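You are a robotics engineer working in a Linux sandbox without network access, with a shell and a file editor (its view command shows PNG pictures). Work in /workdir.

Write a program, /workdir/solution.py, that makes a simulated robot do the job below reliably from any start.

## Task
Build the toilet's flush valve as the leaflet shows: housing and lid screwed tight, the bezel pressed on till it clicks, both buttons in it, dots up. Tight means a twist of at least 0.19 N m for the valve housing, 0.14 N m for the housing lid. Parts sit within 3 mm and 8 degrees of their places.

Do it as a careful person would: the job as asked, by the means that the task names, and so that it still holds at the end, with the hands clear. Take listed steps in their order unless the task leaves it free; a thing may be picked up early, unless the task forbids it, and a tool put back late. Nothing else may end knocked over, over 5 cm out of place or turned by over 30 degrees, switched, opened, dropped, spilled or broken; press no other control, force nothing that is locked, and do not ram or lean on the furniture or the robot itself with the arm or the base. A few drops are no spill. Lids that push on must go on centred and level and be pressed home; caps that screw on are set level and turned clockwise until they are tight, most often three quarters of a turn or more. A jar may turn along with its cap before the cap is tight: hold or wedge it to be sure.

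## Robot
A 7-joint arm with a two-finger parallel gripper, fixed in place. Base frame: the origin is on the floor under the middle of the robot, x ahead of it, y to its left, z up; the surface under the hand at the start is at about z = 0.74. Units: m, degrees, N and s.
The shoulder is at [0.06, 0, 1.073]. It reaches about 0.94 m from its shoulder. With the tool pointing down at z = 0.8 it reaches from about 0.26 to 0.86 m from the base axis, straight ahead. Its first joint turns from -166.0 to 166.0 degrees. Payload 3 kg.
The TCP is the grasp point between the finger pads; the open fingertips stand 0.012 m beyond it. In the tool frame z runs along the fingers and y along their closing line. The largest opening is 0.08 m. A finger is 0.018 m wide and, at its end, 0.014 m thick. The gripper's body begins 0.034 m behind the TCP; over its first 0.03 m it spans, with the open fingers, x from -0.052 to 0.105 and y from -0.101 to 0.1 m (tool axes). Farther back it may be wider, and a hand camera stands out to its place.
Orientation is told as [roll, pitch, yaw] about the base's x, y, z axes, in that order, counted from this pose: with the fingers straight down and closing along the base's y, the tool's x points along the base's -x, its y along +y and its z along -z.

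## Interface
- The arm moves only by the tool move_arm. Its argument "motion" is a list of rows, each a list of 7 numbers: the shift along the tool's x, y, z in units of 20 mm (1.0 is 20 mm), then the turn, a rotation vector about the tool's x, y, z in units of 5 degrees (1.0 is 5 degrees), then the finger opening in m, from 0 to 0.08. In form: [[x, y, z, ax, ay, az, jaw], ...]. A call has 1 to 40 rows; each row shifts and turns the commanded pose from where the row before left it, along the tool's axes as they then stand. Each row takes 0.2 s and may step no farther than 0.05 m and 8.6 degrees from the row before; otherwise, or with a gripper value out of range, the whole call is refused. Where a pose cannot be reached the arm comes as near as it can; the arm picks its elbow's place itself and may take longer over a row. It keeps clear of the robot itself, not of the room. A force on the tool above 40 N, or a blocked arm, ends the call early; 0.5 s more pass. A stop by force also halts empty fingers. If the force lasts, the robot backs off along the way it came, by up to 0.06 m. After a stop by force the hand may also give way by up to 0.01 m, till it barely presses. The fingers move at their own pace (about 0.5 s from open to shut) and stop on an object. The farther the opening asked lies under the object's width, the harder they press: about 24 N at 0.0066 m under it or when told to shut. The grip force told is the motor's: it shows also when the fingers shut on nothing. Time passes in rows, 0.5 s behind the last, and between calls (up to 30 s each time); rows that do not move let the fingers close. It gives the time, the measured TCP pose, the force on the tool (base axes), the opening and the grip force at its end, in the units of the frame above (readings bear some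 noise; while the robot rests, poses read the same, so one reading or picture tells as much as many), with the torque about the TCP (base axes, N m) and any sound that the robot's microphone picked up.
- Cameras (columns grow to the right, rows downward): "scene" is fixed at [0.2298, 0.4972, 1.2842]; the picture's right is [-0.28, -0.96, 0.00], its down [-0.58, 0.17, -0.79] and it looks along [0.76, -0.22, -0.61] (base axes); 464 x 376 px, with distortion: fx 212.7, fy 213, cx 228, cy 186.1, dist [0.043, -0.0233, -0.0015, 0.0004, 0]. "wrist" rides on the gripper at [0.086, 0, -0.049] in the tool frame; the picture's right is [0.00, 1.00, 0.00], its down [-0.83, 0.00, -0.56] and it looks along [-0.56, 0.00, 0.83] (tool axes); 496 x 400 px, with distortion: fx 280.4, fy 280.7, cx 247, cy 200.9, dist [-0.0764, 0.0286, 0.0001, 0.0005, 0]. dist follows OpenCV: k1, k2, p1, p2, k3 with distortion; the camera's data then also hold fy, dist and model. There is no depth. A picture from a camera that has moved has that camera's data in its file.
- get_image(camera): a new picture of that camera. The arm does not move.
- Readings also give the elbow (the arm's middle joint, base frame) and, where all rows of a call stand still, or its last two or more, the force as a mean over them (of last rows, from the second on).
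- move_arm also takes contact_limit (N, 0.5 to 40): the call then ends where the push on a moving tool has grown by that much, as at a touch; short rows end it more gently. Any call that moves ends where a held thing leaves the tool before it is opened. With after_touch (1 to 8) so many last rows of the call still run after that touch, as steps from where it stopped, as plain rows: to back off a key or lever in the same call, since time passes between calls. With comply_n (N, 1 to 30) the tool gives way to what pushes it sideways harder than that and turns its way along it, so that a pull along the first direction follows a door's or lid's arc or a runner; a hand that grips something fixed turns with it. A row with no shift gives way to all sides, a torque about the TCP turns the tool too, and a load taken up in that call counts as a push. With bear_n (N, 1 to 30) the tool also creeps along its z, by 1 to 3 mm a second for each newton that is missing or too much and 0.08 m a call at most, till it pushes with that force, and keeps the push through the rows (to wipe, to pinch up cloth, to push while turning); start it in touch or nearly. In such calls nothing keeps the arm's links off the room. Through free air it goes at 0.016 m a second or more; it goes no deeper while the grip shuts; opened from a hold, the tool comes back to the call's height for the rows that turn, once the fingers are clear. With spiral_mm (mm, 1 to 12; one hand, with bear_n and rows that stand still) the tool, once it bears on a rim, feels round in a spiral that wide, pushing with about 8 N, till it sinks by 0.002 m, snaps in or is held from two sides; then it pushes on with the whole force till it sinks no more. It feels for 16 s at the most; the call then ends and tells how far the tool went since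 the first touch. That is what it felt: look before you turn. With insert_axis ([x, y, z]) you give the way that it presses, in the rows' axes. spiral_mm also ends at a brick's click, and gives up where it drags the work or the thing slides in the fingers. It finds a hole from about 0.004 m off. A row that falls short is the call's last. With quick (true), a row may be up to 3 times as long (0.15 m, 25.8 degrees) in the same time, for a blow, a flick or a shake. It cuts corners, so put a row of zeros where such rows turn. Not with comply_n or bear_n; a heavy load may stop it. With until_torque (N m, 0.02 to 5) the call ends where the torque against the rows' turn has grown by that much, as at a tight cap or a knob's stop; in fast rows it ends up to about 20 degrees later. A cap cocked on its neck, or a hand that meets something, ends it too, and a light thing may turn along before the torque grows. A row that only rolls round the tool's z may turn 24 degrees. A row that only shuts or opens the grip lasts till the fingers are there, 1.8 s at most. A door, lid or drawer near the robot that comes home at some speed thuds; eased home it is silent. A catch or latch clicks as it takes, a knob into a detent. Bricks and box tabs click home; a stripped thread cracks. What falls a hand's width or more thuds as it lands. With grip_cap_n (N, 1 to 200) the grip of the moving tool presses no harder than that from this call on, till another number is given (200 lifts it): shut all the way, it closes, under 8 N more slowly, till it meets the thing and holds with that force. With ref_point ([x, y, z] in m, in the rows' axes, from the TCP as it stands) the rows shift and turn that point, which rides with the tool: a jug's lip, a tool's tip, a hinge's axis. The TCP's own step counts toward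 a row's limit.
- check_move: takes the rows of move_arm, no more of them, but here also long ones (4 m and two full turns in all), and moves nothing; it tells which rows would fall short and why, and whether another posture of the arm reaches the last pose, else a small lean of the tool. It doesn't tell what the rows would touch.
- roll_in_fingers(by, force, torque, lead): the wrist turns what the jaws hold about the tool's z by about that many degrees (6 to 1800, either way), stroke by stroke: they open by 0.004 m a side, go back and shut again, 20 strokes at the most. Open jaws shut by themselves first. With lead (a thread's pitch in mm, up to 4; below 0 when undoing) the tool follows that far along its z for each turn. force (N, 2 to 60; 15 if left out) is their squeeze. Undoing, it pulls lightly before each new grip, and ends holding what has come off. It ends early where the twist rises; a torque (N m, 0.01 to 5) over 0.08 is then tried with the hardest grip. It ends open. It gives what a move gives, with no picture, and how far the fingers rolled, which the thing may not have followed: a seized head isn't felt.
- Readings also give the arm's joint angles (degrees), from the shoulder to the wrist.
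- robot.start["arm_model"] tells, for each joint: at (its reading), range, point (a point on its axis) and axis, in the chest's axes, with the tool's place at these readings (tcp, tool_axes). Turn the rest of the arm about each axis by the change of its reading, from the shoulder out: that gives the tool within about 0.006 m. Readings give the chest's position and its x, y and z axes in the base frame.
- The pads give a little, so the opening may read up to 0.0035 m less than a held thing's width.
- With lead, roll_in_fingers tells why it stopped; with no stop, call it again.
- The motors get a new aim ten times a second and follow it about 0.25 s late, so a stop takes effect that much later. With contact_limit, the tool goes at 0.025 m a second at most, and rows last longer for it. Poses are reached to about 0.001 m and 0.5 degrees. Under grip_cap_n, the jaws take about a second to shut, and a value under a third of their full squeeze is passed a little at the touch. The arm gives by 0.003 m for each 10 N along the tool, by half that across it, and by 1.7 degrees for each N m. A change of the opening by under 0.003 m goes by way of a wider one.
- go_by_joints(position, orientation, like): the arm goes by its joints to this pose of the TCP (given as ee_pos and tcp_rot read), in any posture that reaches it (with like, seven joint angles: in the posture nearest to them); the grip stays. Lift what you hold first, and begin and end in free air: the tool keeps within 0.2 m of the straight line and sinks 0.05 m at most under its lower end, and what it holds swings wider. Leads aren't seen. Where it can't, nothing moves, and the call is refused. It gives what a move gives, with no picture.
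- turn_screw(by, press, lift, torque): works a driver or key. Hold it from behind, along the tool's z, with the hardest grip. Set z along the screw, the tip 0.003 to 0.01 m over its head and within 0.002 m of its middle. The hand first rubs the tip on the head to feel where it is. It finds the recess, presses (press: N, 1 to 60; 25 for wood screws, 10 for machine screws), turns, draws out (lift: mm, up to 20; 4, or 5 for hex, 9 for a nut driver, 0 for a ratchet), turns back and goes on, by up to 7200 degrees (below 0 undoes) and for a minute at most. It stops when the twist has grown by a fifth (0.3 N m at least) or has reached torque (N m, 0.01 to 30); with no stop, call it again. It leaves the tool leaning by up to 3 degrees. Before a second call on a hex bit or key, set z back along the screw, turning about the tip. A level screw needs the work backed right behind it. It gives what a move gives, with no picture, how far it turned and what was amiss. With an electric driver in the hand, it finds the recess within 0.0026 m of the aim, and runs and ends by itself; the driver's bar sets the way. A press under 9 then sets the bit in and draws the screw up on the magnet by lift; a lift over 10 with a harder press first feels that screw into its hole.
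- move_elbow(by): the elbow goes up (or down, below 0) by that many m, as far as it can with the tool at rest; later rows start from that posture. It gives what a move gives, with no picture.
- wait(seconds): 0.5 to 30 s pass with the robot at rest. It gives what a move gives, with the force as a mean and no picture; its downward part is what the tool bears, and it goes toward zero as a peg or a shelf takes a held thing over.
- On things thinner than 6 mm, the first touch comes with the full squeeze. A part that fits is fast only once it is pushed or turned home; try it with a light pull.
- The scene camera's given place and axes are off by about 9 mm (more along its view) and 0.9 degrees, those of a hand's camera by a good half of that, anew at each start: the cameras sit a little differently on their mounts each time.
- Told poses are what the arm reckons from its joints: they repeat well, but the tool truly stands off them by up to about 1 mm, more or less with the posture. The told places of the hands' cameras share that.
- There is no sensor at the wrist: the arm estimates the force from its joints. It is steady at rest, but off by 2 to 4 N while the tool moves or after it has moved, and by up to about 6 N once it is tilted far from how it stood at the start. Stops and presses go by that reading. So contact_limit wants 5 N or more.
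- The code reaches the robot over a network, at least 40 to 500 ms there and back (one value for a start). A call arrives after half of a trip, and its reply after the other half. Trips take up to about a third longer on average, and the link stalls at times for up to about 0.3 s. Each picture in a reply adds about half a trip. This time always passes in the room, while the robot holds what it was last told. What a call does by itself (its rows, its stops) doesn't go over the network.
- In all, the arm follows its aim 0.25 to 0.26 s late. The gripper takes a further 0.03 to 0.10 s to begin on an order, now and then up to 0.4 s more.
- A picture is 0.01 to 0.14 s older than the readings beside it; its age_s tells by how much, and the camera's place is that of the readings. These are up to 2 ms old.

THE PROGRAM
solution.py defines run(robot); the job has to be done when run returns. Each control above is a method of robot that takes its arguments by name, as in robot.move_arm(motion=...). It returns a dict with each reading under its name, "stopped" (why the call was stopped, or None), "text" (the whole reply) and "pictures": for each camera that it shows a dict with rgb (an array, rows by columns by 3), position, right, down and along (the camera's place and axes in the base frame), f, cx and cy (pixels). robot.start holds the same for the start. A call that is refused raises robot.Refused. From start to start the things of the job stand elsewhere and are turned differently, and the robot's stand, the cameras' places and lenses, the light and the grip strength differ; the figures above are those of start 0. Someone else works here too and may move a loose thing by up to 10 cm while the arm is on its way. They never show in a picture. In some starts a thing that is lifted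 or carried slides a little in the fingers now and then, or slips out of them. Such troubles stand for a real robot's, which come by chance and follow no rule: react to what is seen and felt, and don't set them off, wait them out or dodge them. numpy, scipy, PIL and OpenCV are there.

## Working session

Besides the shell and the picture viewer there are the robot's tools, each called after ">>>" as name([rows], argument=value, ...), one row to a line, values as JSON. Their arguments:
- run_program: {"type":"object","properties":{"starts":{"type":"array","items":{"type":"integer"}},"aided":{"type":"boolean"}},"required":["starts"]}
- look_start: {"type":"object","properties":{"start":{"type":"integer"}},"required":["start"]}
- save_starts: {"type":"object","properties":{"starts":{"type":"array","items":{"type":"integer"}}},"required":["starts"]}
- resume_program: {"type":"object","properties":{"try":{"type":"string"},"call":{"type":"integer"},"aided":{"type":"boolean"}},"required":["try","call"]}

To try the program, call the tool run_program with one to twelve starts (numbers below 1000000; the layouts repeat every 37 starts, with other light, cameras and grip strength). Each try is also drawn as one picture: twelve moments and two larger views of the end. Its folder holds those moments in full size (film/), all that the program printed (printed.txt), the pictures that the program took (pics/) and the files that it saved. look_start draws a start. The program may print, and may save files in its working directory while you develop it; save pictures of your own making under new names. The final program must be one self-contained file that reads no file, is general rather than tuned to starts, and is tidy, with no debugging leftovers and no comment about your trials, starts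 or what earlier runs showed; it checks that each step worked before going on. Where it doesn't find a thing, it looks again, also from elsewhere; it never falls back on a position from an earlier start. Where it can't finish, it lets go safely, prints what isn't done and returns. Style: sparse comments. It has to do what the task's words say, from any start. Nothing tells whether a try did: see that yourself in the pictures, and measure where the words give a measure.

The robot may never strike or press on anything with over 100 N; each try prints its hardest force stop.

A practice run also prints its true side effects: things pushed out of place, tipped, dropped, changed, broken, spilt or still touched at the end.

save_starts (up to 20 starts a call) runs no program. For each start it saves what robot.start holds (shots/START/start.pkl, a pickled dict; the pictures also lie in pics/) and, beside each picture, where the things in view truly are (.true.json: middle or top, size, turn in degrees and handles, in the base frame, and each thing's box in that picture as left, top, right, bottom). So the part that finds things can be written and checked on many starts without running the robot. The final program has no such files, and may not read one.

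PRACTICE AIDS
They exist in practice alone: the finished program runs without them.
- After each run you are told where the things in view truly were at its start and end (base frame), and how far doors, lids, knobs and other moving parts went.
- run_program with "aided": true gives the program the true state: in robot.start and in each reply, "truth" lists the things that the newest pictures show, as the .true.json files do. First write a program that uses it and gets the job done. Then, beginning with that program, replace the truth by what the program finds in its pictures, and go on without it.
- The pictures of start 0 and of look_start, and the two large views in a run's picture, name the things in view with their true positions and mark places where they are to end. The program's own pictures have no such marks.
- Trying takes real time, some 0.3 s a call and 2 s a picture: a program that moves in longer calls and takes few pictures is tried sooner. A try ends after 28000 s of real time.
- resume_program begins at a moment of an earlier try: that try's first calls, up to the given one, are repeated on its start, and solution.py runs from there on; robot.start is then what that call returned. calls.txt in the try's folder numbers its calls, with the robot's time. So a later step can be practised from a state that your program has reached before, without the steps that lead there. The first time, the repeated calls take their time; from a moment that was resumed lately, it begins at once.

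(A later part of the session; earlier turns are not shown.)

```bash
cd /workdir; cat src/d_shapes.py src/e_fit.py src/f_find.py
```

```text
def part_axes(pose):
    return turn("z", pose[3]) @ turn("y", pose[4]) @ turn("z", pose[5])


def upright(place, spin=0.0):
    return np.r_[place, 0.0, 0.0, spin]


def circle(radius, count, middle=(0.0, 0.0)):
    angle = (np.arange(count) + 0.5) * 2 * np.pi / count
    return middle + radius * np.c_[np.cos(angle), np.sin(angle)]


def rectangle(x0, x1, y0, y1):
    return np.array([(x0, y0), (x1, y0), (x1, y1), (x0, y1)], float)


def outward(polygon):
    """Normals of a counter-clockwise polygon's sides."""
    return unit(np.roll(polygon, -1, 0) - polygon)[:, ::-1] * (1, -1)


def lifted(flat, z):
    return np.c_[flat, np.full(len(flat), z)]


class Turned:
    """A solid of revolution; the corners are (radius, height[, shows as a crease])."""

    def __init__(self, *corners):
        self.corners = np.array([corner[:2] for corner in corners], float)
        self.crease = [len(corner) > 2 for corner in corners]
        self.normals = outward(self.corners)
        self.mask = np.zeros((500, 250), np.uint8)
        cv2.fillPoly(self.mask, [np.int32(4 * self.corners) + (0, 4)], 1)
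        self.mask = cv2.erode(self.mask, np.ones((3, 3)))

    def inside(self, points):
        column = np.minimum(4 * np.hypot(points[..., 0], points[..., 1]) + 0.5, 249).astype(int)
        return self.mask[np.clip(4 * points[..., 2] + 4.5, 0, 499).astype(int), column] > 0

    def edges(self, eye):
        for k, (radius, z) in enumerate(self.corners):
            if radius == 0:
                continue
            ring = circle(1, int(16 + 2 * radius))
            points = lifted(radius * ring, z)
            sight = np.c_[ring @ eye[:2] - radius, np.full(len(ring), eye[2] - z)]
            before, after = self.normals[k - 1], self.normals[k]
            faces = (sight @ np.c_[before, after] > 0).sum(1)
            convex = before[0] * after[1] > before[1] * after[0]
            shown = (faces == 1) & convex | (faces == 2) & self.crease[k]
            yield points[shown], lifted(ring[:, ::-1] * (-1, 1), 0)[shown]
            top, span = self.corners[(k + 1) % len(self.corners), 1], np.hypot(*eye[:2])
            for side in (-1, 1) if after[0] > 0.999 and span > 1.3 * radius else ():
                graze = radius * towards(heading(eye) + side * np.degrees(np.arccos(radius / span)))
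                heights = np.arange(z + 2, top - 1, 2.5)
                yield graze + np.outer(heights, UP), np.tile(UP, (len(heights), 1))


class Prism:
    """An upright convex prism with chamfered ends; without height, a mere outline."""

    def __init__(self, outline, bottom, top, spacing=1.5, chamfer=0.0):
        self.bottom, self.top, self.chamfer = bottom, top, chamfer
        self.outline, self.normals = outline, outward(outline)
        closed = np.r_[outline, outline[:1]]
        length = np.r_[0, np.cumsum(np.linalg.norm(np.diff(closed, axis=0), axis=1))]
        steps = np.arange(spacing / 2, length[-1], spacing)
        self.rim = np.c_[np.interp(steps, length, closed[:, 0]), np.interp(steps, length, closed[:, 1])]
        self.rim_normals = self.normals[np.searchsorted(length, steps) - 1]

    def inside(self, points):
        within = (points[..., 2] > self.bottom + 0.3) & (points[..., 2] < self.top - 0.3 - self.chamfer)
        limits = (self.outline * self.normals).sum(1) - 0.3
        within[within] = (points[within][:, :2] @ self.normals.T < limits).all(1)
        return within

    def edges(self, eye):
        cut, tangents = self.chamfer, lifted(self.rim_normals[:, ::-1] * (-1, 1), 0)
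        facing = ((eye[:2] - self.rim) * self.rim_normals).sum(1)
        upper, lower = facing > self.top - eye[2], facing > eye[2] - self.bottom
        rims = [(0, self.top - cut, upper), (cut, self.top, ~upper),
                (0, self.bottom + cut, (facing > 0) & ~lower), (cut, self.bottom, lower)]
        for inset, z, shown in rims if self.top > self.bottom else rims[:2]:
            yield lifted(self.rim - inset * self.rim_normals, z)[shown], tangents[shown]
        front = ((eye[:2] - self.outline) * self.normals).sum(1) > 0
        heights = np.arange(self.bottom + 2, self.top - 1, 1.2)
        for corner in self.outline[front != np.roll(front, 1)]:
            yield np.r_[corner, 0] + np.outer(heights, UP), np.tile(UP, (len(heights), 1))


def sleeve(bore, radius, height, chamfer):
    return Turned((bore + chamfer, 0), (radius - chamfer, 0), (radius, chamfer), (radius, height - chamfer),
                  (radius - chamfer, height), (bore + chamfer, height), (bore, height - chamfer), (bore, chamfer))


def button(flat, half_width, dots):
    """A slice of the round button face, its origin midway between the dots."""
    side = np.sign(dots[0][0])
    arc = np.linspace(-1, 1, 17) * np.arcsin(half_width / 22.4)
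    outline = side * np.r_[[(side * flat, -half_width)], 22.4 * np.c_[np.cos(arc), np.sin(arc)],
                           [(side * flat, half_width)]]
    middle = np.mean(dots, axis=0)
    return [Prism(outline - middle, 0, 26.2, chamfer=1.4)] + [Prism(circle(3.6, 24, dot - middle), 26, 26, 0.8) for dot in dots]


SHAPES = {
    "base": [Turned((0, 11), (42, 11), (42, 16), (40, 16), (40, 21, 1), (34, 21), (34, 29.5, 1), (28.5, 29.5, 1),
                    (28.5, 20), (20, 20), (20, 30, 1), (15.75, 30, 1), (15.75, 20), (5, 20), (5, 83), (3.5, 85), (0, 85))],
    "plate": [Prism(rectangle(-65, 65, -65, 65), 0, 11.5, 5)]
             + [Prism(rectangle(-12.5, 12.5, y, y + 24), 2, 2, 3) for y in (-85, 61)],
    "washer": [sleeve(5.5, 21.5, 8, 0.6)],
    "tube": [Turned((6, 0), (20, 0), (20, 4.4), (10.5, 4.4), (10.5, 86.5), (8.9, 88.2), (6, 88.2))],
    "blue": [sleeve(11, 21.5, 30, 1.5)],
    "green": [sleeve(11, 19.5, 20, 1.5)],
    "housing": [Turned((22.5, 0), (27.4, 0), (27.4, 12), (28, 12), (28, 80.4), (25.5, 80.4, 1), (25.5, 91.6, 1),
                       (22.5, 91.6, 1), (22.5, 80.3, 1))],
    "lid": [Turned((26, 0), (28.8, 0), (29.5, 0.7), (29.5, 14.6), (27.9, 16.2), (16, 16.2), (16, 32.7, 1),
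                   (15, 33.7), (10, 33.7, 1), (10, 12), (26, 12))],
    "bezel": [Turned((16, 0), (20.6, 0), (20.6, 16), (27, 18), (27, 32.8, 1), (26, 33.8), (24.2, 33.8),
                     (23.2, 32.6, 1), (23.2, 18.3), (0, 18.3), (0, 14), (16, 14)),
              Prism(rectangle(-6.5, -3.6, -22.5, 22.5), 18.3, 31.5)],
    "small": button(-7.3, 18.5, [(-14.9, 0.0)]),
    "large": button(-2.7, 21.1, [(9.8, -5.5), (9.8, 5.5)]),
}
RADIUS = dict(washer=21.5, tube=20, blue=21.5, green=19.5, housing=28, lid=29.5, bezel=27, small=21, large=25)
HEIGHT = dict(washer=8, tube=88, blue=30, green=20, housing=92, lid=34, bezel=34, small=26, large=26)


def behind_fingers(view, points):
    x, y, z = np.moveaxis((points - view.tcp) @ view.tool, -1, 0)
    out = np.abs(y) - view.gap / 2
    return (np.abs(x) < 11) & (z < 13.5) & (out > np.clip(-9 - z, 0, 30) / 4 - 0.5) & (out < 20 - z / 3)


def visible_edges(view, names, pose, others):
    """Edge points and tangents, in their own frame, that the view can see of the named shapes."""
    eye, axes = view.pose()[0], part_axes(pose)
    pieces = [edge for name in names for solid in SHAPES[name] for edge in solid.edges((eye - pose[:3]) @ axes)]
    points, tangents = (np.concatenate(column) for column in zip(*pieces))
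    placed = pose[:3] + points @ axes.T
    rays = placed[:, None] + unit(eye - placed)[:, None] * np.geomspace(1.2, 130, 44)[:, None]
    hidden = behind_fingers(view, rays).any(1) | (sample(view.frame, view.project(placed)[None])[0] < 1)
    for name, other in [(name, pose) for name in names] + list(others):
        local = (rays - other[:3]) @ part_axes(other)
        for solid in SHAPES[name]:
            hidden |= solid.inside(local).any(1)
    return points[~hidden], tangents[~hidden]


def edge_evidence(view, points, tangents, pose, steps, reach):
    """How edge-like the picture is across each edge point, and how each step moves that point."""
    def pixels(local, trial):
        return view.project(trial[:3] + local @ part_axes(trial).T)

    uv = pixels(points, pose)
    along = unit(pixels(points + 0.2 * tangents, pose) - uv)
    across = along[:, ::-1] * (1, -1)
    spots = uv[:, None] + np.arange(-reach, reach + 0.1, 0.5)[:, None] * across[:, None]
    colour = sum(sample(view.smooth, spots + shift * along[:, None]) for shift in (-1.2, 0, 1.2)) / 3
    slope = np.linalg.norm(np.gradient(colour, 0.5, axis=1), axis=2)
    scale = 0.08 * (colour.mean((1, 2))[:, None] + 40)
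    moves = np.array([((pixels(points, pose + 0.1 * step) - uv) * across).sum(1) / 0.1 for step in steps]).T
    return slope / scale, moves


def nearest_peaks(slope, expected):
    """For each row the offset (pixels) and weight of the likeliest edge near the expected one."""
    middle, left, right = slope[:, 1:-1], slope[:, :-2], slope[:, 2:]
    offsets = (np.arange(middle.shape[1]) - (middle.shape[1] - 1) / 2) / 2
    offsets = offsets + np.clip((left - right) / (left + right - 2 * middle - 1e-6), -1, 1) / 4
    weight = middle ** 2 / (1 + middle ** 2) * (middle >= left) * (middle > right)
    best = (weight * np.exp(-((offsets - expected[:, None]) / 1.5) ** 2)).argmax(1)
    rows = np.arange(len(slope))
    return offsets[rows, best], weight[rows, best]


def fit(names, pose, views, slack, others=(), search=(), pivot=0.0):
    """Lays the shapes' edges on those in the pictures; returns the pose and the share of edges matched.

    slack is how far the pose may be off (along and across its yaw, up, and in its three angles, the
    tilt being about the height pivot), and search lists which of these to scan over that range first.
    """
    pose, slack, steps, total = np.array(pose, float), np.array(slack) + 1e-4, np.eye(6), np.zeros(6)
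    steps[:3, :3] = turn("z", pose[3]).T
    steps[4, :3] = -np.radians(pivot) * turn("z", pose[3]) @ turn("y", pose[4])[:, 0]
    for scan in [search] * bool(search) + [()] * 3:
        edges = [(view, *visible_edges(view, names, pose + total @ steps, others)) for view in views]
        found = [edge_evidence(*edge, pose + total @ steps, steps, 40 if scan else 5)
                 for edge in edges if len(edge[1]) > 15]
        if not found:
            return pose, 0.0
        slope, moves = (np.concatenate(column) for column in zip(*found))
        change = best_shift(slope, moves, slack, scan) if scan else np.zeros(6)
        for _ in range(0 if scan else 4):
            offset, weight = nearest_peaks(slope, moves @ change)
            weight = weight / (1 + ((offset - moves @ change) / 0.7) ** 2) ** 2
            change = np.linalg.solve(moves.T * weight @ moves + np.diag(slack ** -2),
                                     moves.T * weight @ offset - total / slack ** 2)
        total += change
    return pose + total @ steps, float(weight.mean())


def best_shift(slope, moves, slack, scan):
    few = slice(None, None, len(slope) // 400 + 1)
    strength, moves = slope[few] / (1 + slope[few]), moves[few]
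    strength = strength - cv2.blur(strength, (15, 1))
    counts = np.clip(slack * np.abs(moves).mean(0) * 1.5, 2, 24 if len(scan) < 3 else 10).astype(int)
    lines = [np.linspace(-1, 1, 2 * counts[k] + 1) * slack[k] if k in scan else [0.0] for k in range(6)]
    shifts = np.stack(np.meshgrid(*lines), -1).reshape(-1, 6)
    columns = np.clip(2 * shifts @ moves.T + slope.shape[1] / 2, 0, slope.shape[1] - 1).astype(int)
    return shifts[strength[np.arange(len(strength)), columns].sum(1).argmax()]


# Rings that each part fills: colour ("-" for any other), height, inner and outer radius, share expected.
LOOKS = {
    "washer": [("red", 8, 8, 19, 1), ("-red", 4, 27, 33, 1)],
    "tube": [("white", 88, 6.5, 10, 0.9), ("-white", 88, 0, 4, 0.9), ("white", 5, 12, 18, 0.8)],
    "blue": [("blue", 30, 13, 19, 1), ("blue", 3, 14, 19, 0.7), ("-blue", 15, 31, 37, 1)],
    "green": [("green", 20, 13, 18, 1), ("green", 3, 14, 17, 0.7), ("-green", 10, 27, 33, 1)],
    "housing": [("white", 92, 22.5, 26, 0.9), ("-white", 92, 0, 19, 0.6), ("grey", 45, 24, 27, 0.8),
                ("grey", 5, 22, 26, 0.8)],
    "lid": [("dark", 34, 0, 15, 0.9), ("dark", 15, 17, 28, 1), ("dark", 2, 17, 28, 1), ("-dark", 8, 37, 44, 1)],
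    "bezel": [("grey", 33, 0, 26, 1), ("dark", 30, 0, 20, 0.3), ("-dark", 33, 24, 27, 0.9), ("-grey", 33, 31, 37, 0.9)],
    "small": [("green", 26, 0, 3, 0.6), ("-green", 26, 6, 12, 1), ("grey", 26, 5, 8, 0.5)],
    "large": [("blue", 26, 2, 9, 0.25), ("-blue", 26, 11, 20, 1), ("grey", 26, 9, 12, 0.7)],
}
LEAFLET_WIDTH, LEAFLET_DEPTH, LEAFLET_HEIGHT, LEAFLET_LEAN = 420, 195, 265, 25


def ramp(value, low, high):
    return np.clip((value - low) / (high - low), 0, 1)


def colours(view, wood):
    """How much each pixel is of each colour, judged against the tones of the table's wood."""
    light, warmth, green = np.moveaxis(view.tones - np.float32(wood), -1, 0)
    found = {"red": ramp(-green, 0.15, 0.3) * ramp(warmth, 0.2, 0.45),
             "blue": ramp(-warmth, 0.55, 0.95), "green": ramp(green, 0.1, 0.3),
             "wood": ramp(np.abs(warmth), 0.22, 0.14) * ramp(np.abs(green), 0.1, 0.05)}
    found["grey"] = ramp(-warmth, 0.08, 0.22) * ramp(-warmth, 0.95, 0.65) * (1 - found["green"])
    found["white"] = found["grey"] * ramp(light, -0.1, 0.2)
    found["dark"] = found["grey"] * ramp(-light, 0.3, 0.6)
    return found


def likeness(name, views, wood, grid, floor):
    """For each place of the grid, how much it looks like the part standing at that height."""
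    total, count = 0, 0
    for view in views:
        painted, score, clear = colours(view, wood), 1, 1
        for colour, height, inner, outer, share in LOOKS[name] + [("wood", 0, RADIUS[name] + 5, RADIUS[name] + 15, 0.5)]:
            uv = grid.pixels(view, floor + height)
            image = 1 - painted[colour[1:]] if colour[0] == "-" else painted[colour]
            seen = grid.ring_mean(sample(view.clear, uv), inner, outer)
            filled = grid.ring_mean(sample(image * view.clear, uv), inner, outer) / (seen + 0.01) / share
            score, clear = score * np.minimum(filled, 0.9 + 0.1 * filled), np.minimum(clear, seen)
        weight = ramp(clear, 0.5, 0.9)
        total, count = total + weight * score, count + weight
    return total / (count + 0.2)


def nearest_views(views, place, count):
    showing = [view for view in views if sample(view.clear, view.project(place + np.outer([0, 30], UP))[None]).min() > 0]
    return sorted(showing, key=lambda view: np.linalg.norm(view.told_at - place))[:count]


def fit_standing(name, place, views, others=()):
    """The pose of a part that stands near the place, turned any way, and how well it fits."""
    pose, match = upright(place), 0.0
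    if name not in ("small", "large"):
        pose, match = fit([name], pose, views, (9, 9, 0, 0, 0, 0), others, (0, 1))
    if name in ("small", "large", "bezel"):
        tries = [fit([name], upright(pose[:3], spin), views, (2, 2, 0, 0, 0, 12), others, (0, 1, 5))
                 for spin in range(0, 360, 24)]
        pose, match = max(tries, key=lambda found: found[1])
    return pose, match


def locate(name, views, wood, grid, floor, allowed):
    """The pose of the part if the views show it standing on the table, else None."""
    best, most = None, 0.16
    for score, xy in grid.peaks(likeness(name, views, wood, grid, floor) * allowed, 3, 25):
        if 0.7 * score > most:
            place = np.r_[xy, floor]
            pose, match = fit_standing(name, place, nearest_views(views, place, 3))
            if score * match > most and match > 0.25:
                best, most = pose, score * match
    return best


def seen_as(colour, views, wood, grid, floor):
    """For each view, how much each place of the grid is of the colour, and whether it shows at all."""
    pixels = [grid.pixels(view, floor) for view in views]
    return (np.array([sample(colours(view, wood)[colour] * view.clear, uv) for view, uv in zip(views, pixels)]),
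            np.array([sample(view.clear, uv) for view, uv in zip(views, pixels)]))


def locate_leaflet(views, wood, base):
    """The middle of the leaflet's lower edge and the way that it leans: (x, y, heading)."""
    grid = Grid(base, 640, 4.0)
    bare, shown = seen_as("wood", views, wood, grid, base[2])
    bare, shown = bare.max(0), shown.max(0)
    paper = seen_as("white", views, wood, grid, base[2])[0].max(0) * (1 - bare)
    offsets = 4.0 * np.dstack(np.mgrid[-66:67, -66:67][::-1])
    best = (0.9, None)
    for facing in np.arange(-80, 81, 2) + azimuth(base):
        back, aside = offsets @ towards(facing)[:2], np.abs(offsets @ towards(facing + 90)[:2]) - LEAFLET_WIDTH / 2
        face = (back > 0) & (back < 40) & (aside < 0)
        around = (back > -30) & (back < 40) & (aside < 40) & ~face
        score = cv2.filter2D(paper - bare, -1, np.float32(face / face.sum() - around / around.sum()))
        value, xy = grid.peaks(score * grid.within(base, 420), 1, 1)[0]
        best = max(best, (value, np.r_[xy, facing]), key=lambda entry: entry[0])
    return best[1]
```

```bash
cd /workdir; cat src/g_arm.py src/h_plan.py src/i_bench.py
```

```text
class Arm:
    """Moves the tool, in the frame in which the hand camera's place is told."""

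    def __init__(self, robot):
        self.robot = robot
        self.mount = np.zeros(6)
        self.offset = np.zeros(3)
        self.jaw = OPEN
        self.heard = []
        self.note(robot.start)
        self.sync()

    def note(self, reply):
        self.reply = reply
        self.gap = 1000 * reply["finger_gap"]
        self.heard += [line for line in reply.get("text", "").splitlines() if line.startswith("heard")]
        return reply

    def measured(self):
        return 1000 * np.array(self.reply["ee_pos"]) - self.offset

    def sync(self, position=None, axes=None):
        if position is None:
            position = self.measured()
            axes = Rotation.from_euler("xyz", self.reply["tcp_rot"], degrees=True).as_matrix() @ tool_axes(0, 0)
        rough = azimuth(position) - self.reply["joint angles"][6]
        yaw = rough + wrap(heading(axes[:, 1]) - 90 - rough)
        tilt = np.degrees(np.arctan2(-axes[:, 2] @ towards(yaw), -axes[2, 2]))
        self.pose, self.axes = np.r_[position, yaw, tilt], axes

    def rows(self, poses, speed):
        rows, pose, axes = [], self.pose, self.axes
        for goal in poses:
            span = goal - pose
            count = int(max(np.linalg.norm(span[:3]) / (0.2 * speed), np.hypot(*span[3:]) / 8) + 1)
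            for k in range(1, count + 1):
                new = tool_axes(*(pose + span * k / count)[3:])
                spin = np.degrees(Rotation.from_matrix(axes.T @ new).as_rotvec())
                parts = int(np.linalg.norm(spin) / 8.5 + 1)
                row = np.r_[span[:3] @ axes / 20 / count / parts, spin / 5 / parts, self.jaw / 1000]
                rows += [row.tolist()] * parts
                axes = new
            pose = goal
        return rows

    def move(self, *poses, speed=200, **options):
        """Goes through the poses; tells whether it got to the last one."""
        poses = [np.array(pose, float) for pose in poses]
        rows = self.rows(poses, speed)
        for first in range(0, len(rows), 40):
            reply = self.note(self.robot.move_arm(motion=rows[first:first + 40], **options))
            if reply["stopped"] or "out of reach" in reply["text"]:
                self.sync()
                if reply["stopped"] or first + 40 < len(rows):
                    return False
                return np.linalg.norm(self.pose - poses[-1]) < 3
        self.pose, self.axes = poses[-1], tool_axes(*poses[-1][3:])
        return True

    def stay(self, rows=1, **options):
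        return self.note(self.robot.move_arm(motion=[[0.0] * 6 + [self.jaw / 1000]] * rows, **options))

    def grip(self, opening, cap=200):
        self.jaw = float(min(opening, OPEN))
        self.stay(3 if cap == 200 else 7, grip_cap_n=cap)

    def look(self):
        self.stay()
        view = View(self.robot.get_image(camera="wrist")["pictures"]["wrist"], self.mount, self.gap)
        self.offset += self.measured() - view.tcp
        self.sync(view.tcp, view.tool)
        return view


def viewpoint(target, distance, yaw, tilt):
    """The tool pose from which the camera has the target in its middle."""
    return np.r_[target - tool_axes(yaw, tilt) @ (CAMERA_AT + distance * CAMERA_AXES[:, 2]), yaw, tilt]


def held_pose(hold, tool):
    """Where a part is that sits in the fingers as hold says, when the tool is at that pose."""
    return np.r_[tool[:3] + tool_axes(*tool[3:]) @ hold[:3], tool[3], tool[4] + hold[4], hold[5]]


def hold_of(part, tool):
    """How a part sits in the fingers; its pose must be told from the tool's yaw."""
    return np.r_[(part[:3] - tool[:3]) @ tool_axes(*tool[3:]), 0, part[4] - tool[4], part[5]]


def tool_for(hold, place, yaw):
    """The tool pose that stands the held part upright at the place."""
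    return np.r_[place - tool_axes(yaw, -hold[4]) @ hold[:3], yaw, -hold[4]]


def raised(pose, by):
    return pose + by * np.eye(len(pose))[2]


def yaws(place, wanted=None):
    """The tool's yaws that the wrist allows at a place: a spread, or those that equal the wanted one."""
    low, high = azimuth(place) + YAW_RANGE
    if wanted is None:
        return list(azimuth(place) + np.arange(-100, 195, 10))
    return [yaw for yaw in [low + (wanted - low) % 360] if yaw < high]


def arm_points(tool):
    way = tool_axes(*tool[3:])[:, 2]
    flange = tool[:3] - WRIST_BACK * way
    back = SHOULDER - flange
    wrist = flange + WRIST_ASIDE * unit(back - (back @ way) * way)
    span, out = np.linalg.norm(wrist - SHOULDER), unit(wrist - SHOULDER)
    ahead = min((UPPER_ARM ** 2 - FOREARM ** 2 + span ** 2) / (2 * span), UPPER_ARM)
    return flange, wrist, SHOULDER + ahead * out + np.sqrt(UPPER_ARM ** 2 - ahead ** 2) * unit(UP - out[2] * out)


def spare_reach(tool):
    span = np.linalg.norm(arm_points(tool)[1] - SHOULDER)
    in_range = YAW_RANGE[0] - 4 < tool[3] - azimuth(tool) < YAW_RANGE[1] + 4
    return min(UPPER_ARM + FOREARM - 3 - span, span - 215) if in_range else -1.0


def cylinder(radius, low, high):
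    rings = [circle(radius, int(radius) + 2), circle(radius / 2, 8)]
    return np.concatenate([lifted(ring, z) for z in np.linspace(low, high, int((high - low) / 8) + 2) for ring in rings])


def clearance(tool, gap, points, floor, load=None):
    """The least distance from the hand, the forearm and a held (name, hold) to the points and the table."""
    axes = tool_axes(*tool[3:])
    local = (points - tool[:3]) @ axes
    local[:, 1] = np.abs(local[:, 1])
    body = [((-52, 0, -125), (32, 102, -34)), ((32, 0, -85), (106, 28, -34))]
    fingers = [((-10, gap / 2, -9), (10, gap / 2 + 17, 12)), ((-11, gap / 2, -36), (11, gap / 2 + 32, -9))]
    distances = [np.linalg.norm(local - np.clip(local, *box), axis=1).min() for box in body + fingers]
    distances += [tool[2] + np.min(np.array(box) * axes[2], axis=0).sum() - floor + 4 for box in body]
    flange, wrist, elbow = arm_points(tool)
    for start, end, radius in ((tool[:3] - 135 * axes[:, 2], flange - 45 * axes[:, 2], 58),
                               (flange, wrist, 60), (wrist, elbow, 70)):
        share = np.clip((points - start) @ (end - start) / np.sum((end - start) ** 2), 0, 1)
        distances += [np.linalg.norm(points - start - np.outer(share, end - start), axis=1).min() - radius,
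                      min(start[2], end[2]) - radius - floor]
    if load:
        name, part = load[0], held_pose(load[1], tool)
        x, y, z = ((points - part[:3]) @ part_axes(part)).T
        distances.append(np.hypot(np.maximum(np.hypot(x, y) - RADIUS[name], 0), z - np.clip(z, 0, HEIGHT[name])).min())
    return min(distances)


def poses_along(corners):
    for start, end in zip(corners, corners[1:]):
        steps = int(max(np.linalg.norm(end[:3] - start[:3]) / 15, np.abs(end[3:] - start[3:]).max() / 7)) + 1
        yield from np.linspace(start, end, steps + 1)[1:]


def routes(start, goal, floor):
    """Ways from one tool pose to another, the low and short ones first."""
    def at(pose, z):
        return np.r_[pose[:2], z, pose[3:]]

    way, top = goal[:2] - start[:2], max(start[2], goal[2])
    for low in np.arange(start[2], goal[2] - 30, 30):
        for before in (80, 120, 160):
            foot = np.r_[goal[:2] - before * unit(way), low, goal[3:]]
            if np.linalg.norm(way) > before:
                yield [at(start, low), foot, at(foot, goal[2]), goal]
    for z in np.arange(top, max(top + 1, floor + 330), 30):
        first, last = at(start, z), at(goal, z)
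        hub = np.r_[polar(540, azimuth(first + last - SHOULDER[[0, 1, 2, 0, 0]]))[:2], z]
        yield [first, last, goal]
        yield [first, np.r_[hub, start[3:]], np.r_[hub, goal[3:]], last, goal]


class Bench:
    """Knows where things are, looks for them and moves the arm among them."""

    def __init__(self, robot):
        self.robot, self.arm = robot, Arm(robot)
        self.floor, self.wood, self.base, self.leaflet = TABLE, None, None, None
        self.loose, self.built, self.load = {}, {}, None

    def overview(self, middle):
        near = [viewpoint(polar(500, middle + aside), 380, middle + 2 * aside, 20) for aside in (38, 0, -38)]
        far = [viewpoint(polar(750, middle + aside), 380, middle + aside, 12) for aside in (-30, 0, 30)]
        beyond = [viewpoint(polar(770, middle + aside), 380, middle + aside + 180, 25) for aside in (30, 0, -30)]
        return near + far + beyond

    def outskirts(self, middle):
        return [viewpoint(polar(radius, middle + aside), 370, middle + aside + yaw, 22)
                for radius, yaw, asides in ((430, 0, (-75, -50, -20, 20, 50, 75)), (660, 90, (60, 35, 12, -12, -35, -60)))
                for aside in asides]

    def tour(self, poses):
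        views = []
        for pose in poses:
            if self.leaflet is None:
                self.arm.move(pose)
            elif not self.travel(pose, must=False):
                continue
            views.append(self.arm.look())
        return views

    def base_in(self, views):
        score, xy = max((found for view in views for found in base_candidates(view)), key=lambda found: found[0])
        return np.r_[xy, self.floor] if score > 0.28 else None

    def survey(self):
        arm, pictures = self.arm, self.robot.start["pictures"]
        base = self.base_in([View(pictures["scene"]), View(pictures["wrist"], gap=arm.gap)])
        arm.look()
        arm.move(np.r_[arm.pose[:2], max(arm.pose[2], TABLE + 290), arm.pose[3:]])
        middle = azimuth(arm.pose if base is None else base)
        views = self.tour(self.overview(middle))
        base = self.base_in(views)
        if base is None:
            views += self.tour(self.outskirts(middle))
            base = self.base_in(views)
        if base is None:
            raise Trouble("the base plate is not to be seen")
        arm.move(viewpoint(base, 380, azimuth(base) + 175, 20))
        close = self.tour([viewpoint(base + 15 * UP, distance, azimuth(base) + yaw, tilt)
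                           for distance, yaw, tilt in ((280, 175, 10), (240, 90, 15), (220, 0, 0), (240, -90, 15))])
        views += close
        self.floor = base[2] = calibrate(views, base) or TABLE
        self.wood = np.median(np.concatenate([view.tones[wood_mask(view) > 0] for view in views]), axis=0)
        self.base, match = fit(["base"], upright(base), close, (14, 14, 0, 0, 0, 0), search=(0, 1))
        if match < 0.3:
            raise Trouble("the base plate is not seen clearly")
        self.base = max((fit(["base", "plate"], upright(self.base[:3], spin), close, (1, 1, 0, 0, 0, 6), search=(5,))
                         for spin in azimuth(base) + np.arange(-84, 90, 12)), key=lambda found: found[1])[0]
        self.leaflet = locate_leaflet(views, self.wood, base)
        if self.leaflet is None:
            self.leaflet = np.r_[(base + 170 * towards(self.base[5]))[:2], self.base[5]]
        self.table = Grid(polar(550, azimuth(base)), 700, 2.0)
        self.bare = seen_as("wood", views, self.wood, self.table, self.floor)[0].max(0)
        self.notice(LOOKS, views, self.table)

    def notice(self, names, views, grid):
        """Notes where the views show the named parts standing, and returns those that they show."""
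        back, aside = np.moveaxis((grid.xy - self.leaflet[:2]) @ turn("z", self.leaflet[2])[:2, :2], -1, 0)
        allowed = (back < 0) | (np.abs(aside) > LEAFLET_WIDTH / 2)
        allowed &= grid.within(SHOULDER, 950) & ~grid.within(self.base, 70)
        found = {name: locate(name, views, self.wood, grid, self.floor, allowed) for name in names}
        found = {name: pose for name, pose in found.items() if pose is not None}
        self.loose.update(found)
        return found

    def search(self, name, near=None):
        """Looks for a part: about where it was, then over the table, then farther out."""
        self.loose.pop(name, None)
        rounds = [self.overview(azimuth(self.base)), self.outskirts(azimuth(self.base))]
        if near is not None:
            spot = polar(min(np.linalg.norm(near[:2] - SHOULDER[:2]), 760), azimuth(near))
            rounds.insert(0, [viewpoint(spot, 350, azimuth(spot) + yaw, 22) for yaw in (0, 90, 180)])
        for poses in rounds:
            views = self.tour(poses)
            if views and name in self.notice({name, *self.loose}, views, self.table):
                return
        raise Trouble(f"the {name} is not to be found")

    def obstacles(self, *but):
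        plate = lifted(np.mgrid[-65:66:10, -85:86:10].reshape(2, -1).T, 12)
        clouds = [(self.base, np.concatenate([plate, cylinder(42, 12, 30), cylinder(5, 30, 85)]))]
        clouds += [(pose, cylinder(11 if name == "tube" and name in self.built else RADIUS[name], 0, HEIGHT[name]))
                   for name, pose in {**self.loose, **self.built}.items() if name not in but]
        aside, up = np.mgrid[-1:1:36j, 0:LEAFLET_HEIGHT:22j].reshape(2, -1)
        face = np.c_[up * np.tan(np.radians(LEAFLET_LEAN)) - 5, aside * (LEAFLET_WIDTH / 2 + 5), up]
        prop = np.c_[LEAFLET_DEPTH - face[:, 0] / 2, face[:, 1:]][::2]
        clouds.append((upright(np.r_[self.leaflet[:2], self.floor], self.leaflet[2]), np.r_[face, prop]))
        return np.concatenate([pose[:3] + points @ part_axes(pose).T for pose, points in clouds])

    def travel(self, goal, must=True):
        """Moves to a pose by a way that keeps clear of everything known."""
        arm, points = self.arm, self.obstacles()

        def room(pose):
            return clearance(pose, arm.gap, points, self.floor, self.load)

        margin = min(15, room(arm.pose) - 1, room(goal) - 1)
        reach = min(0, spare_reach(arm.pose) - 1)
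        for route in routes(arm.pose, goal, self.floor) if room(goal) > 0 else ():
            if all(spare_reach(pose) > reach and room(pose) > margin for pose in poses_along([arm.pose] + route)):
                if arm.move(*route, speed=150 if self.load else 220):
                    return True
                break
        if must:
            raise Trouble("the arm did not get where it should")
        return False
```

```bash
cd /workdir; cat src/j_job.py; cat dev/x_log.py dev/lg.sh dev/fits.py dev/build.py dev/vis.py dev/data.py dev/ms.py
```

```text
# How far over its foot each part is gripped, and how wide it is there.
GRIP_HEIGHT = dict(washer=13.5, tube=73, blue=29, green=19, housing=80, lid=13.5, bezel=31, small=29, large=29)
WIDTH = dict(washer=43, tube=21, blue=43, green=39, housing=56, lid=59, bezel=54, small=37, large=42.2)
# Heights of each part's foot over the table: where it meets the valve, where it is let go, where it ends.
HEIGHTS = dict(washer=(85, 41, 30), tube=(85, 38, 38), blue=(126, 66, 43), green=(126, 76, 73),
               housing=(126, 26, 20), lid=(126, 106.8, 100), bezel=(134, 121, 121), small=(155, 139, 139),
               large=(165, 139, 139))
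# Along the bezel's x: a button's origin from the bezel's middle, and its flat ends from that origin.
BUTTONS = dict(small=(-14.9, 4.9), large=(9.8, -7.4))
HOVER = 65
PITCH, RUNNING_GRIP, TIGHTENING_GRIP, TIGHT = 4.0, 13, 22, 0.3


class Job(Bench):
    """Picks the parts up and fits them."""

    def seat(self, name):
        spin = self.built["bezel"][5] if name in BUTTONS else self.base[5] - 90
        middle = self.built["bezel"][:3] + BUTTONS[name][0] * towards(spin) if name in BUTTONS else self.base
        return upright(np.r_[middle[:2], self.floor + HEIGHTS[name][2]], spin)

    def around(self, *but):
        return [("base", self.base)] + [entry for entry in self.built.items() if entry[0] not in but]

    def fitting_yaws(self, name, hold):
        """The yaws at which the hand has room to fit a part that it holds so, the best first."""
        seat, points, rated = self.seat(name), self.obstacles(name, *self.built), []
        points = points[np.linalg.norm(points[:, :2] - seat[:2], axis=1) > 45]
        for yaw in yaws(seat, seat[5] - hold[5] if name == "bezel" or name in BUTTONS else None):
            tool = tool_for(hold, np.r_[seat[:2], self.floor + HEIGHTS[name][1]], yaw)
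            room = clearance(tool, WIDTH[name] + 16, points, self.floor)
            if room > 5 and spare_reach(tool) > 0:
                rated.append((abs(yaw - self.arm.pose[3]) / 10 - min(room, 30), yaw))
        return [yaw for _, yaw in sorted(rated)]

    def grasps(self, name, any_way):
        """Tool poses that would grip a part, each with the width to expect and a cost."""
        part = self.loose[name]
        outward = towards(azimuth(part))
        ways = [(yaw, part[:3], WIDTH[name], abs(yaw - azimuth(part) - 30) / 25) for yaw in yaws(part)]
        if name in BUTTONS:
            ends = part[:3] + BUTTONS[name][1] * towards(part[5])
            ways = [(yaw, ends, WIDTH[name], 0) for half in (0, 180) for yaw in yaws(part, part[5] + half)]
            ways += [(yaw, part[:3], 15 + 10 * (name == "large"), 2 + abs(askew) / 2)
                     for side in (90, 270) for askew in range(-36, 37, 6) if any_way
                     for yaw in yaws(part, part[5] + side + askew)]
        for yaw, place, width, cost in ways:
            for tilt in (0, -15, 15, 25, 30, 35, 40, 45) if any_way else (0,):
                lowest = 1.5 + 12 * np.cos(np.radians(tilt)) + 9 * abs(np.sin(np.radians(tilt)))
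                for short in (0, 5) if tilt > 25 and name != "washer" else (0,):
                    tcp = place + max(GRIP_HEIGHT[name], lowest) * UP - short * outward
                    yield np.r_[tcp, yaw, tilt], width, cost + abs(tilt) / 5 + short

    def best_grasp(self, name, any_way, *ignoring):
        points, best = self.obstacles(name, *ignoring), (np.inf, None)
        part = self.loose[name]
        for tool, width, cost in sorted(self.grasps(name, any_way), key=lambda grasp: grasp[2]):
            reach = min(spare_reach(tool), spare_reach(raised(tool, HOVER)))
            cost += max(0, 12 - reach)
            if reach < (0 if any_way else 6) or cost >= best[0]:
                continue
            jaw = min(OPEN, WIDTH[name] + 16)
            room = min(clearance(raised(tool, by), jaw, points, self.floor) for by in (0, HOVER / 2, HOVER))
            cost += max(0, 20 - room)
            hold = hold_of(np.r_[part[:3], tool[3], 0, part[5] - tool[3]], tool)
            if room > 5 and cost < best[0] and (any_way or self.fitting_yaws(name, hold)):
                best = cost, (tool, width)
        return best[1]

    def pick(self, name, any_way=False):
        """Lifts a part; returns False if it has no grasp of the kind asked for."""
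        arm = self.arm
        for _ in range(6):
            if name not in self.loose:
                self.search(name)
            grasp, before = self.best_grasp(name, any_way), self.loose[name]
            if grasp is None:
                return False
            tool, width = grasp
            arm.grip(WIDTH[name] + 16)
            self.travel(raised(tool, HOVER))
            if name not in self.notice(self.loose, [arm.look()], Grid(before, 130, 2.0)):
                self.search(name, before)
                continue
            shift = self.loose[name][:3] - before[:3]
            tool = tool + np.r_[shift, wrap(self.loose[name][5] - before[5]) * (name in BUTTONS), 0]
            room = clearance(tool, arm.gap, self.obstacles(name), self.floor)
            if np.linalg.norm(shift) > 10 or abs(tool[3] - arm.pose[3]) > 12 or room < 3:
                continue
            arm.move(raised(tool, HOVER - 10))
            if arm.move(tool, contact_limit=12) and self.close_on(name, width):
                self.carry(raised(arm.pose, 20), speed=60)
                return True
            arm.grip(WIDTH[name] + 16)
            arm.move(raised(arm.pose, HOVER))
        raise Trouble(f"the {name} could not be gripped")

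    def close_on(self, name, width):
        arm, part = self.arm, self.loose[name]
        oriented = name == "bezel" or name in BUTTONS

        def refit(pose, spin):
            return fit([name], pose, [arm.look()], (4, 4, 0, 0, 0, spin * oriented), search=(0, 1, 5)[:2 + oriented])

        seen, match = refit(np.r_[part[:3], arm.pose[3], 0, part[5] - arm.pose[3]], 4)
        if match < 0.18:
            return False
        arm.move(arm.pose + np.r_[seen[:3] - part[:3], 0, 0], contact_limit=12)
        arm.grip(0)
        if not width - 5 < arm.gap < (width + 2 if width == WIDTH[name] else WIDTH[name]):
            return False
        view = arm.look()
        seen = np.r_[seen[:3], arm.pose[3], 0, seen[3] + seen[5] - arm.pose[3]]
        if width != WIDTH[name]:
            seen = refit(seen, 40)[0]
        seen = max((fit([name], seen, [view], (2, 2, 0.5, 0, 0, 3 * oriented), search=scan) for scan in ((), (0, 1))),
                   key=lambda found: found[1])[0]
        self.load = name, hold_of(seen, arm.pose)
        del self.loose[name]
        return True

    def check_hold(self):
        """Raises Slipped if the fingers are empty."""
        if self.arm.gap < 8:
            name, self.load = self.load[0], None
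            raise Slipped(f"the {name} slipped out")

    def carry(self, *poses, **options):
        arrived = self.arm.move(*poses, **options)
        self.check_hold()
        return arrived

    def bring(self, goal):
        arrived = self.travel(goal, must=False)
        self.check_hold()
        if not arrived:
            raise Trouble(f"the {self.load[0]} could not be brought to its place")

    def look_at_hold(self):
        """Takes a picture and notes how the held part now sits in the fingers."""
        view = self.arm.look()
        self.check_hold()
        name, hold = self.load
        expected, spin = held_pose(hold, self.arm.pose), 6 * (name == "bezel")
        seen, match = fit([name], expected, [view], (0.3, 0.3, 0.1, 0, 0.1, spin), pivot=GRIP_HEIGHT[name])
        slid, better = max((fit([name], raised(expected, -down), [view], (3, 1, 4, 0, 8, spin), (), scan, GRIP_HEIGHT[name])
                            for down, scan in ((0, ()), (2, (0, 2, 4)))), key=lambda found: found[1])
        if better > 1.2 * match + 0.03:
            seen = slid
        else:
            seen = np.r_[expected[:5], seen[5]]
        self.load = name, hold_of(seen, self.arm.pose)
        return view, seen

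    def let_go(self, rise):
        self.arm.grip(min(self.arm.gap + 14, OPEN))
        self.load = None
        self.arm.move(raised(self.arm.pose, rise), speed=100)

    def free_spots(self, start):
        """Bare places of the table within easy reach, the nearest to start and the base first."""
        grid = self.table
        free = (grid.ring_mean(self.bare, 0, 70) > 0.9) & grid.within(SHOULDER, 700) & ~grid.within(SHOULDER, 400)
        spots, points = lifted(grid.xy[::10, ::10][free[::10, ::10]], self.floor), self.obstacles()
        reach = np.where(points[:, 2] > self.floor + 40, 125, 70)
        cost = [np.linalg.norm(spot - start[:3]) + np.linalg.norm(spot - self.base[:3]) / 2
                + 10 * max(0, (reach - np.linalg.norm(points[:, :2] - spot[:2], axis=1)).max()) for spot in spots]
        return spots[np.argsort(cost)]

    def set_down(self):
        """Stands the held part on a free spot, turned so that it can be taken up again."""
        arm, (name, hold), points = self.arm, self.load, self.obstacles()
        for spot in self.free_spots(arm.pose)[:200]:
            same = arm.pose[3] + azimuth(spot) - azimuth(arm.pose)
            options = sorted(yaws(spot), key=lambda yaw: abs(yaw - same))
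            if name == "bezel" or name in BUTTONS:
                options.sort(key=lambda yaw: abs(wrap(yaw + hold[5] - self.seat(name)[5])) > 60)
            for yaw in options:
                tool = tool_for(hold, spot, yaw)
                if spare_reach(tool) > 10 and clearance(tool, OPEN, points, self.floor, self.load) > 8:
                    self.bring(raised(tool, 20))
                    self.look_at_hold()
                    self.carry(raised(tool_for(self.load[1], spot, yaw), -1), contact_limit=7)
                    self.loose[name] = upright(spot, yaw + self.load[1][5])
                    return self.let_go(HOVER)
        raise Trouble(f"there is no room to put the {name} down")

    def fetch(self, name):
        """Takes a part with the fingers straight down, first moving it or what is in its way."""
        for _ in range(4):
            if self.pick(name):
                return
            if not self.pick(name, any_way=True):
                blocking = [other for other in self.loose if other != name and self.best_grasp(name, True, other)]
                if not any(self.pick(other, any_way=True) for other in blocking):
                    break
            self.set_down()
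        raise Trouble(f"the {name} is out of reach")

    def line_up(self, name):
        """Holds the part just over its place, by what the pictures show of both."""
        arm, seat = self.arm, self.seat(name)
        place = np.r_[seat[:2], self.floor + HEIGHTS[name][0] + 10]
        choices = self.fitting_yaws(name, self.load[1])
        if not choices:
            raise Trouble(f"there is no room to fit the {name}")
        yaw = choices[0]
        self.bring(tool_for(self.load[1], place, yaw))
        for _ in range(3):
            view, seen = self.look_at_hold()
            mark = "bezel" if name in BUTTONS else "base"
            known = dict(self.around())[mark]
            found, match = fit([mark], known, [view], (1, 1, 0, 0, 0, 0), self.around(mark)[1:] + [(name, seen)])
            if match > 0.2:
                place[:2] = seat[:2] + found[:2] - known[:2]
            if name == "bezel" or name in BUTTONS:
                yaw += wrap(seat[5] - self.load[1][5] - yaw)
            goal = tool_for(self.load[1], place, yaw)
            settled = np.linalg.norm(goal[:3] - arm.pose[:3]) < 0.6 and np.abs(goal[3:] - arm.pose[3:]).max() < 1
            self.carry(goal, speed=50)
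            if settled:
                break

    def foot(self):
        return held_pose(self.load[1], self.arm.pose)[2] - self.floor

    def insert(self, name):
        """Lowers the held part onto the valve as far as the hand goes with it."""
        arm, (entry, release, final) = self.arm, HEIGHTS[name]
        rests = name not in ("washer", "blue", "green")
        for aside in (0, 0, 0.8, -0.8):
            self.line_up(name)
            top = arm.pose + np.r_[aside * towards(arm.pose[3]), 0, 0]
            arm.heard.clear()
            self.carry(top, raised(top, release - 3 * rests - self.foot()), speed=40, contact_limit=12)
            if name == "bezel" and not arm.heard:
                self.carry(raised(arm.pose, release - 7 - self.foot()), speed=20, contact_limit=25)
            if self.foot() < release + 2 and (name != "bezel" or arm.heard):
                return
            self.carry(top, speed=50)
        raise Trouble(f"the {name} does not go on")

    def inspect(self, name):
        """Looks at a fitted part from two sides; returns its pose, or None if it is not on the valve."""
        seat = self.seat(name)
        first = np.clip(self.arm.pose[3], *(azimuth(seat) + YAW_RANGE))
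        second = first + (100 if first < azimuth(seat) + 45 else -100)
        height = self.floor + max(HEIGHTS[name][0], HEIGHTS[name][2] + HEIGHT[name]) + 35
        views = self.tour([np.r_[seat[:2], height, yaw, 0] for yaw in (first, second)])
        spin = 8 * (name == "bezel" or name in BUTTONS)
        pose, match = fit([name], seat, views, (1.5, 1.5, 12, 0, 0, spin), self.around(name), (2, 5)[:1 + (spin > 0)])
        return pose if match > 0.2 else None

    def screw(self, name):
        """Turns a part clockwise, stroke by stroke, till the pads slip on it under a measured grip."""
        arm, lowest = self.arm, self.floor + HEIGHTS[name][2] + GRIP_HEIGHT[name]
        height, self.load = self.floor + self.foot() + GRIP_HEIGHT[name], None

        def twist(by, **options):
            arm.move(np.r_[arm.pose[:2], max(arm.pose[2] - PITCH * by / 360, lowest), arm.pose[3] - by, 0], **options)
            return arm.reply["torque"][2]

        for _ in range(7):
            arm.grip(WIDTH[name] + 12)
            arm.look()
            arm.move(*(np.r_[self.base[:2], height, yaw, 0] for yaw in (arm.pose[3], azimuth(self.base) + 185)))
            arm.grip(0, cap=RUNNING_GRIP)
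            twist(210, until_torque=0.3)
            arm.grip(0, cap=TIGHTENING_GRIP)
            twists = [twist(6) for _ in range(4)]
            while 0.15 < np.mean(twists[-4:]) < TIGHT and len(twists) < 13:
                twists.append(twist(6))
            height = arm.pose[2]
            if np.mean(twists[-4:]) >= TIGHT:
                return
        raise Trouble(f"the {name} does not get tight")

    def add(self, name):
        self.fetch(name)
        self.insert(name)
        if name in ("housing", "lid"):
            self.screw(name)
        self.let_go(max(HEIGHTS[name][0], HEIGHTS[name][2] + HEIGHT[name]) + 35 + self.floor - self.arm.pose[2])
        self.built[name] = self.seat(name)
        pose = self.inspect(name)
        if pose is None or abs(pose[2] - self.seat(name)[2]) > 2.5:
            print(name, "not seated", None if pose is None else (pose - self.seat(name)).round(1))
        if name == "bezel" and pose is not None:
            self.built[name] = pose


def run(robot):
    job = Job(robot)
    job.survey()
    for name in HEIGHTS:
        for _ in range(4):
            try:
                job.add(name)
                break
            except Slipped:
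                job.arm.grip(OPEN)
                job.search(name, job.arm.pose)


import time as _time, pickle as _pickle, traceback as _tb, sys as _sys
np.set_printoptions(suppress=True, linewidth=200, precision=2)
_LOG=open('log.txt','w'); _N=[0]; _FITS=[]
def _log(*a): print(*a,file=_LOG,flush=True)
class _Robot:
    def __init__(s,r): s._r=r; s.start=r.start
    def __getattr__(s,n):
        f=getattr(s._r,n)
        def g(**k):
            r=f(**k); _N[0]+=1
            if n=='get_image': return r
            o={a:b for a,b in k.items() if a!='motion'}
            still=n=='move_arm' and not np.any(np.array(k['motion'])[:,:6])
            ex=[l for l in r['text'].split('\n') if l.split(':')[0] not in('t','ee_pos','tcp_rot','wrist_force','torque','finger_gap','grasp_force','joint angles','elbow','chest position','chest axes','mean force',"joints allow a turn about the tool's z of") and l.strip()]
            if not(still and not o and not ex):
                _log(f'  #{_N[0]} t={r.get("t",0):.0f}',n if n!='move_arm' else ('stay' if still else f'mv{len(k["motion"])}'),o or '',(1000*np.array(r['ee_pos'])).round(1),np.round(r['tcp_rot']),'F',np.round(r['wrist_force']),'Tz',r['torque'][2],'gap',round(1000*r['finger_gap'],1),r['grasp_force'],' | '.join(ex)[:300])
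            return r
        return g
_fit=fit
def fit(names,pose,views,slack,others=(),search=(),pivot=0.0):
    p,q=_fit(names,pose,views,slack,others,search,pivot); f=_sys._getframe(1)
    while f.f_code.co_name[0]=='<': f=f.f_back
    c=f.f_code.co_name
    if c not in('fit_standing','survey','fit_lying'):
        _log(f'    fit@{c} #{_N[0]}',names,'d',p-pose,f'q={q:.2f}')
        _FITS.append((c,names,np.array(pose),p,q,[(v.n,v.gap) for v in views],slack,list(others),search,pivot))
    return p,q
_look=Arm.look
def _lk(s):
    v=_look(s); v.n=_N[0]; return v
Arm.look=_lk
def _wrap(cls,n):
    f=getattr(cls,n)
    def g(s,*a,**k):
        _log('>',n,*[x for x in a if isinstance(x,(str,bool))],k or ''); r=f(s,*a,**k)
        if n=='notice': _log('    noticed',*[f'{a}{b[[0,1,5]].round(1)}' for a,b in r.items()])
        if n=='survey': _log('    base',s.base,'leaflet',s.leaflet,'mount',s.arm.mount,'cpu',_time.process_time())
        return r
    setattr(cls,n,g)
for _n in 'survey notice search pick set_down insert inspect screw press add right reseat'.split():
    if hasattr(Job,_n): _wrap(Job,_n)
_init=Job.__init__; _JOB=[]
def _i(s,r): _init(s,r); _JOB.append(s)
Job.__init__=_i
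_run=run
def run(robot):
    try: _run(_Robot(robot))
    except Exception: _log(_tb.format_exc()); print(_tb.format_exc().splitlines()[-1])
    j=_JOB[0]; _log('end cpu',_time.process_time())
    _pickle.dump(dict(fits=_FITS,mount=j.arm.mount,floor=j.floor,wood=j.wood,base=j.base,leaflet=j.leaflet,loose=j.loose,built=j.built),open('state.pkl','wb'))
#!/bin/bash
# lg.sh run from-pattern nlines
awk "/$2/,0" /workdir/runs/$1/log.txt | sed 's/the commanded pose.*//; s/ Tz [-0-9.]*//; s/-0\. /0 /g; s/\. / /g; s/  */ /g; s/the force on the tool changed by as much as was asked/CONTACT/; s/contact_limit/cl/; s/grip_cap_n/cap/' | cut -c1-${4:-150} | head -$3
from vis import *; from data import *
import pickle,sys,os
np.set_printoptions(suppress=True,linewidth=200,precision=2)
def load(run):
    run=run if '/' in run else '/workdir/runs/'+run
    st=pickle.load(open(run+'/state.pkl','rb')); files=sorted(glob.glob(run+'/pics/*_wrist.png'))
    files=sorted(files,key=lambda f:int(os.path.basename(f).split('_')[0]))[1:]
    by=dict(zip([int(l.split()[0]) for l in open(run+'/calls.txt') if 'get_image' in l],files))
    def view(n,gap=80):
        v=View(pic(by[n]),st['mount'],gap); v.n=n; return v
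    st['view']=view; st['by']=by; return st
def show(run,sel,out='../view/a.png',cols=6,size=300,rad=45):
    st=load(run); ims=[]; lab=[]
    for c,names,p0,p,q,vs,slack,others,search,*_ in st['fits']:
        if sel(c,names[0],vs[0][0] if vs else 0):
            for n,g in vs: ims.append(crop(st['view'](n,g),names,p,others,size,rad,HEIGHT.get(names[0],30)/2)); lab.append(f'{n} {c[:7]} {names[0]} {q:.2f}')
    return ims,lab
import glob,sys
def text(extra=()):
    return ''.join(open(f).read() for f in sorted(glob.glob('/workdir/src/[a-z]_*.py')))+''.join(open('/workdir/dev/'+e).read() for e in extra)
open('/workdir/dev/S.py','w').write(text())
if __name__=='__main__': open('/workdir/solution.py','w').write(text(sys.argv[1:]))
import build
from S import *
from ms import montage
def crop(view,names,pose,others=(),size=300,rad=45,zc=15,draw=True):
    c=pose[:3]+part_axes(pose)@[0,0,zc]; uv=view.project(c); d=np.linalg.norm(c-view.pose()[0]); h=rad*view.focal[0]/d; k=size/2/h
    M=np.array([[k,0,size/2-k*uv[0]],[0,k,size/2-k*uv[1]]])
    im=np.uint8(np.clip(cv2.warpAffine(view.rgb,M,(size,size),flags=cv2.INTER_CUBIC),0,255))
    if draw:
        p,t=visible_edges(view,names,pose,others)
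        for q in view.project(pose[:3]+p@part_axes(pose).T):
            q=M@np.r_[q,1]; cv2.circle(im,(int(q[0]*16),int(q[1]*16)),14,(255,0,255),-1,cv2.LINE_AA,4)
    return im
import json,glob,numpy as np,cv2,os
KEY={'seal washer':'washer','overflow tube':'tube','blue float':'blue','green float':'green','large flush button':'large','small flush button':'small','valve housing':'housing','housing lid':'lid','button bezel':'bezel'}
def truth(s):
    T={}
    for c in ('scene','wrist'):
        for t in json.load(open(f'/workdir/shots/{s%37}/pics/000_{c}.true.json'))['things']:
            T[KEY.get(t['name'],t['name'])]=np.r_[1000*np.array(t['centre'][:2]),t['yaw']]
    return T
def pic(f):
    d=json.load(open(f[:-4]+'.json')); d['rgb']=cv2.imread(f)[...,::-1].copy(); return d
def pics(run): return [pic(f) for f in sorted(glob.glob(f'{run}/pics/*_wrist.png'))]
import pickle,sys,numpy as np,cv2
def montage(ims,out,cols=3,scale=1.0,labels=None):
    ims=[cv2.resize(i,None,fx=scale,fy=scale,interpolation=cv2.INTER_CUBIC) if scale!=1 else i.copy() for i in ims]
    h=max(i.shape[0] for i in ims); w=max(i.shape[1] for i in ims)
    rows=(len(ims)+cols-1)//cols
    sh=np.zeros((rows*h,cols*w,3),np.uint8)
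    for k,i in enumerate(ims):
        i=np.ascontiguousarray(i)
        if i.ndim==2: i=np.dstack([i]*3)
        if labels is not None: cv2.putText(i,str(labels[k]),(4,14),0,0.45,(255,255,0),1,cv2.LINE_AA)
        sh[k//cols*h:k//cols*h+i.shape[0],k%cols*w:k%cols*w+i.shape[1]]=i
    cv2.imwrite(out,sh[...,::-1])
```

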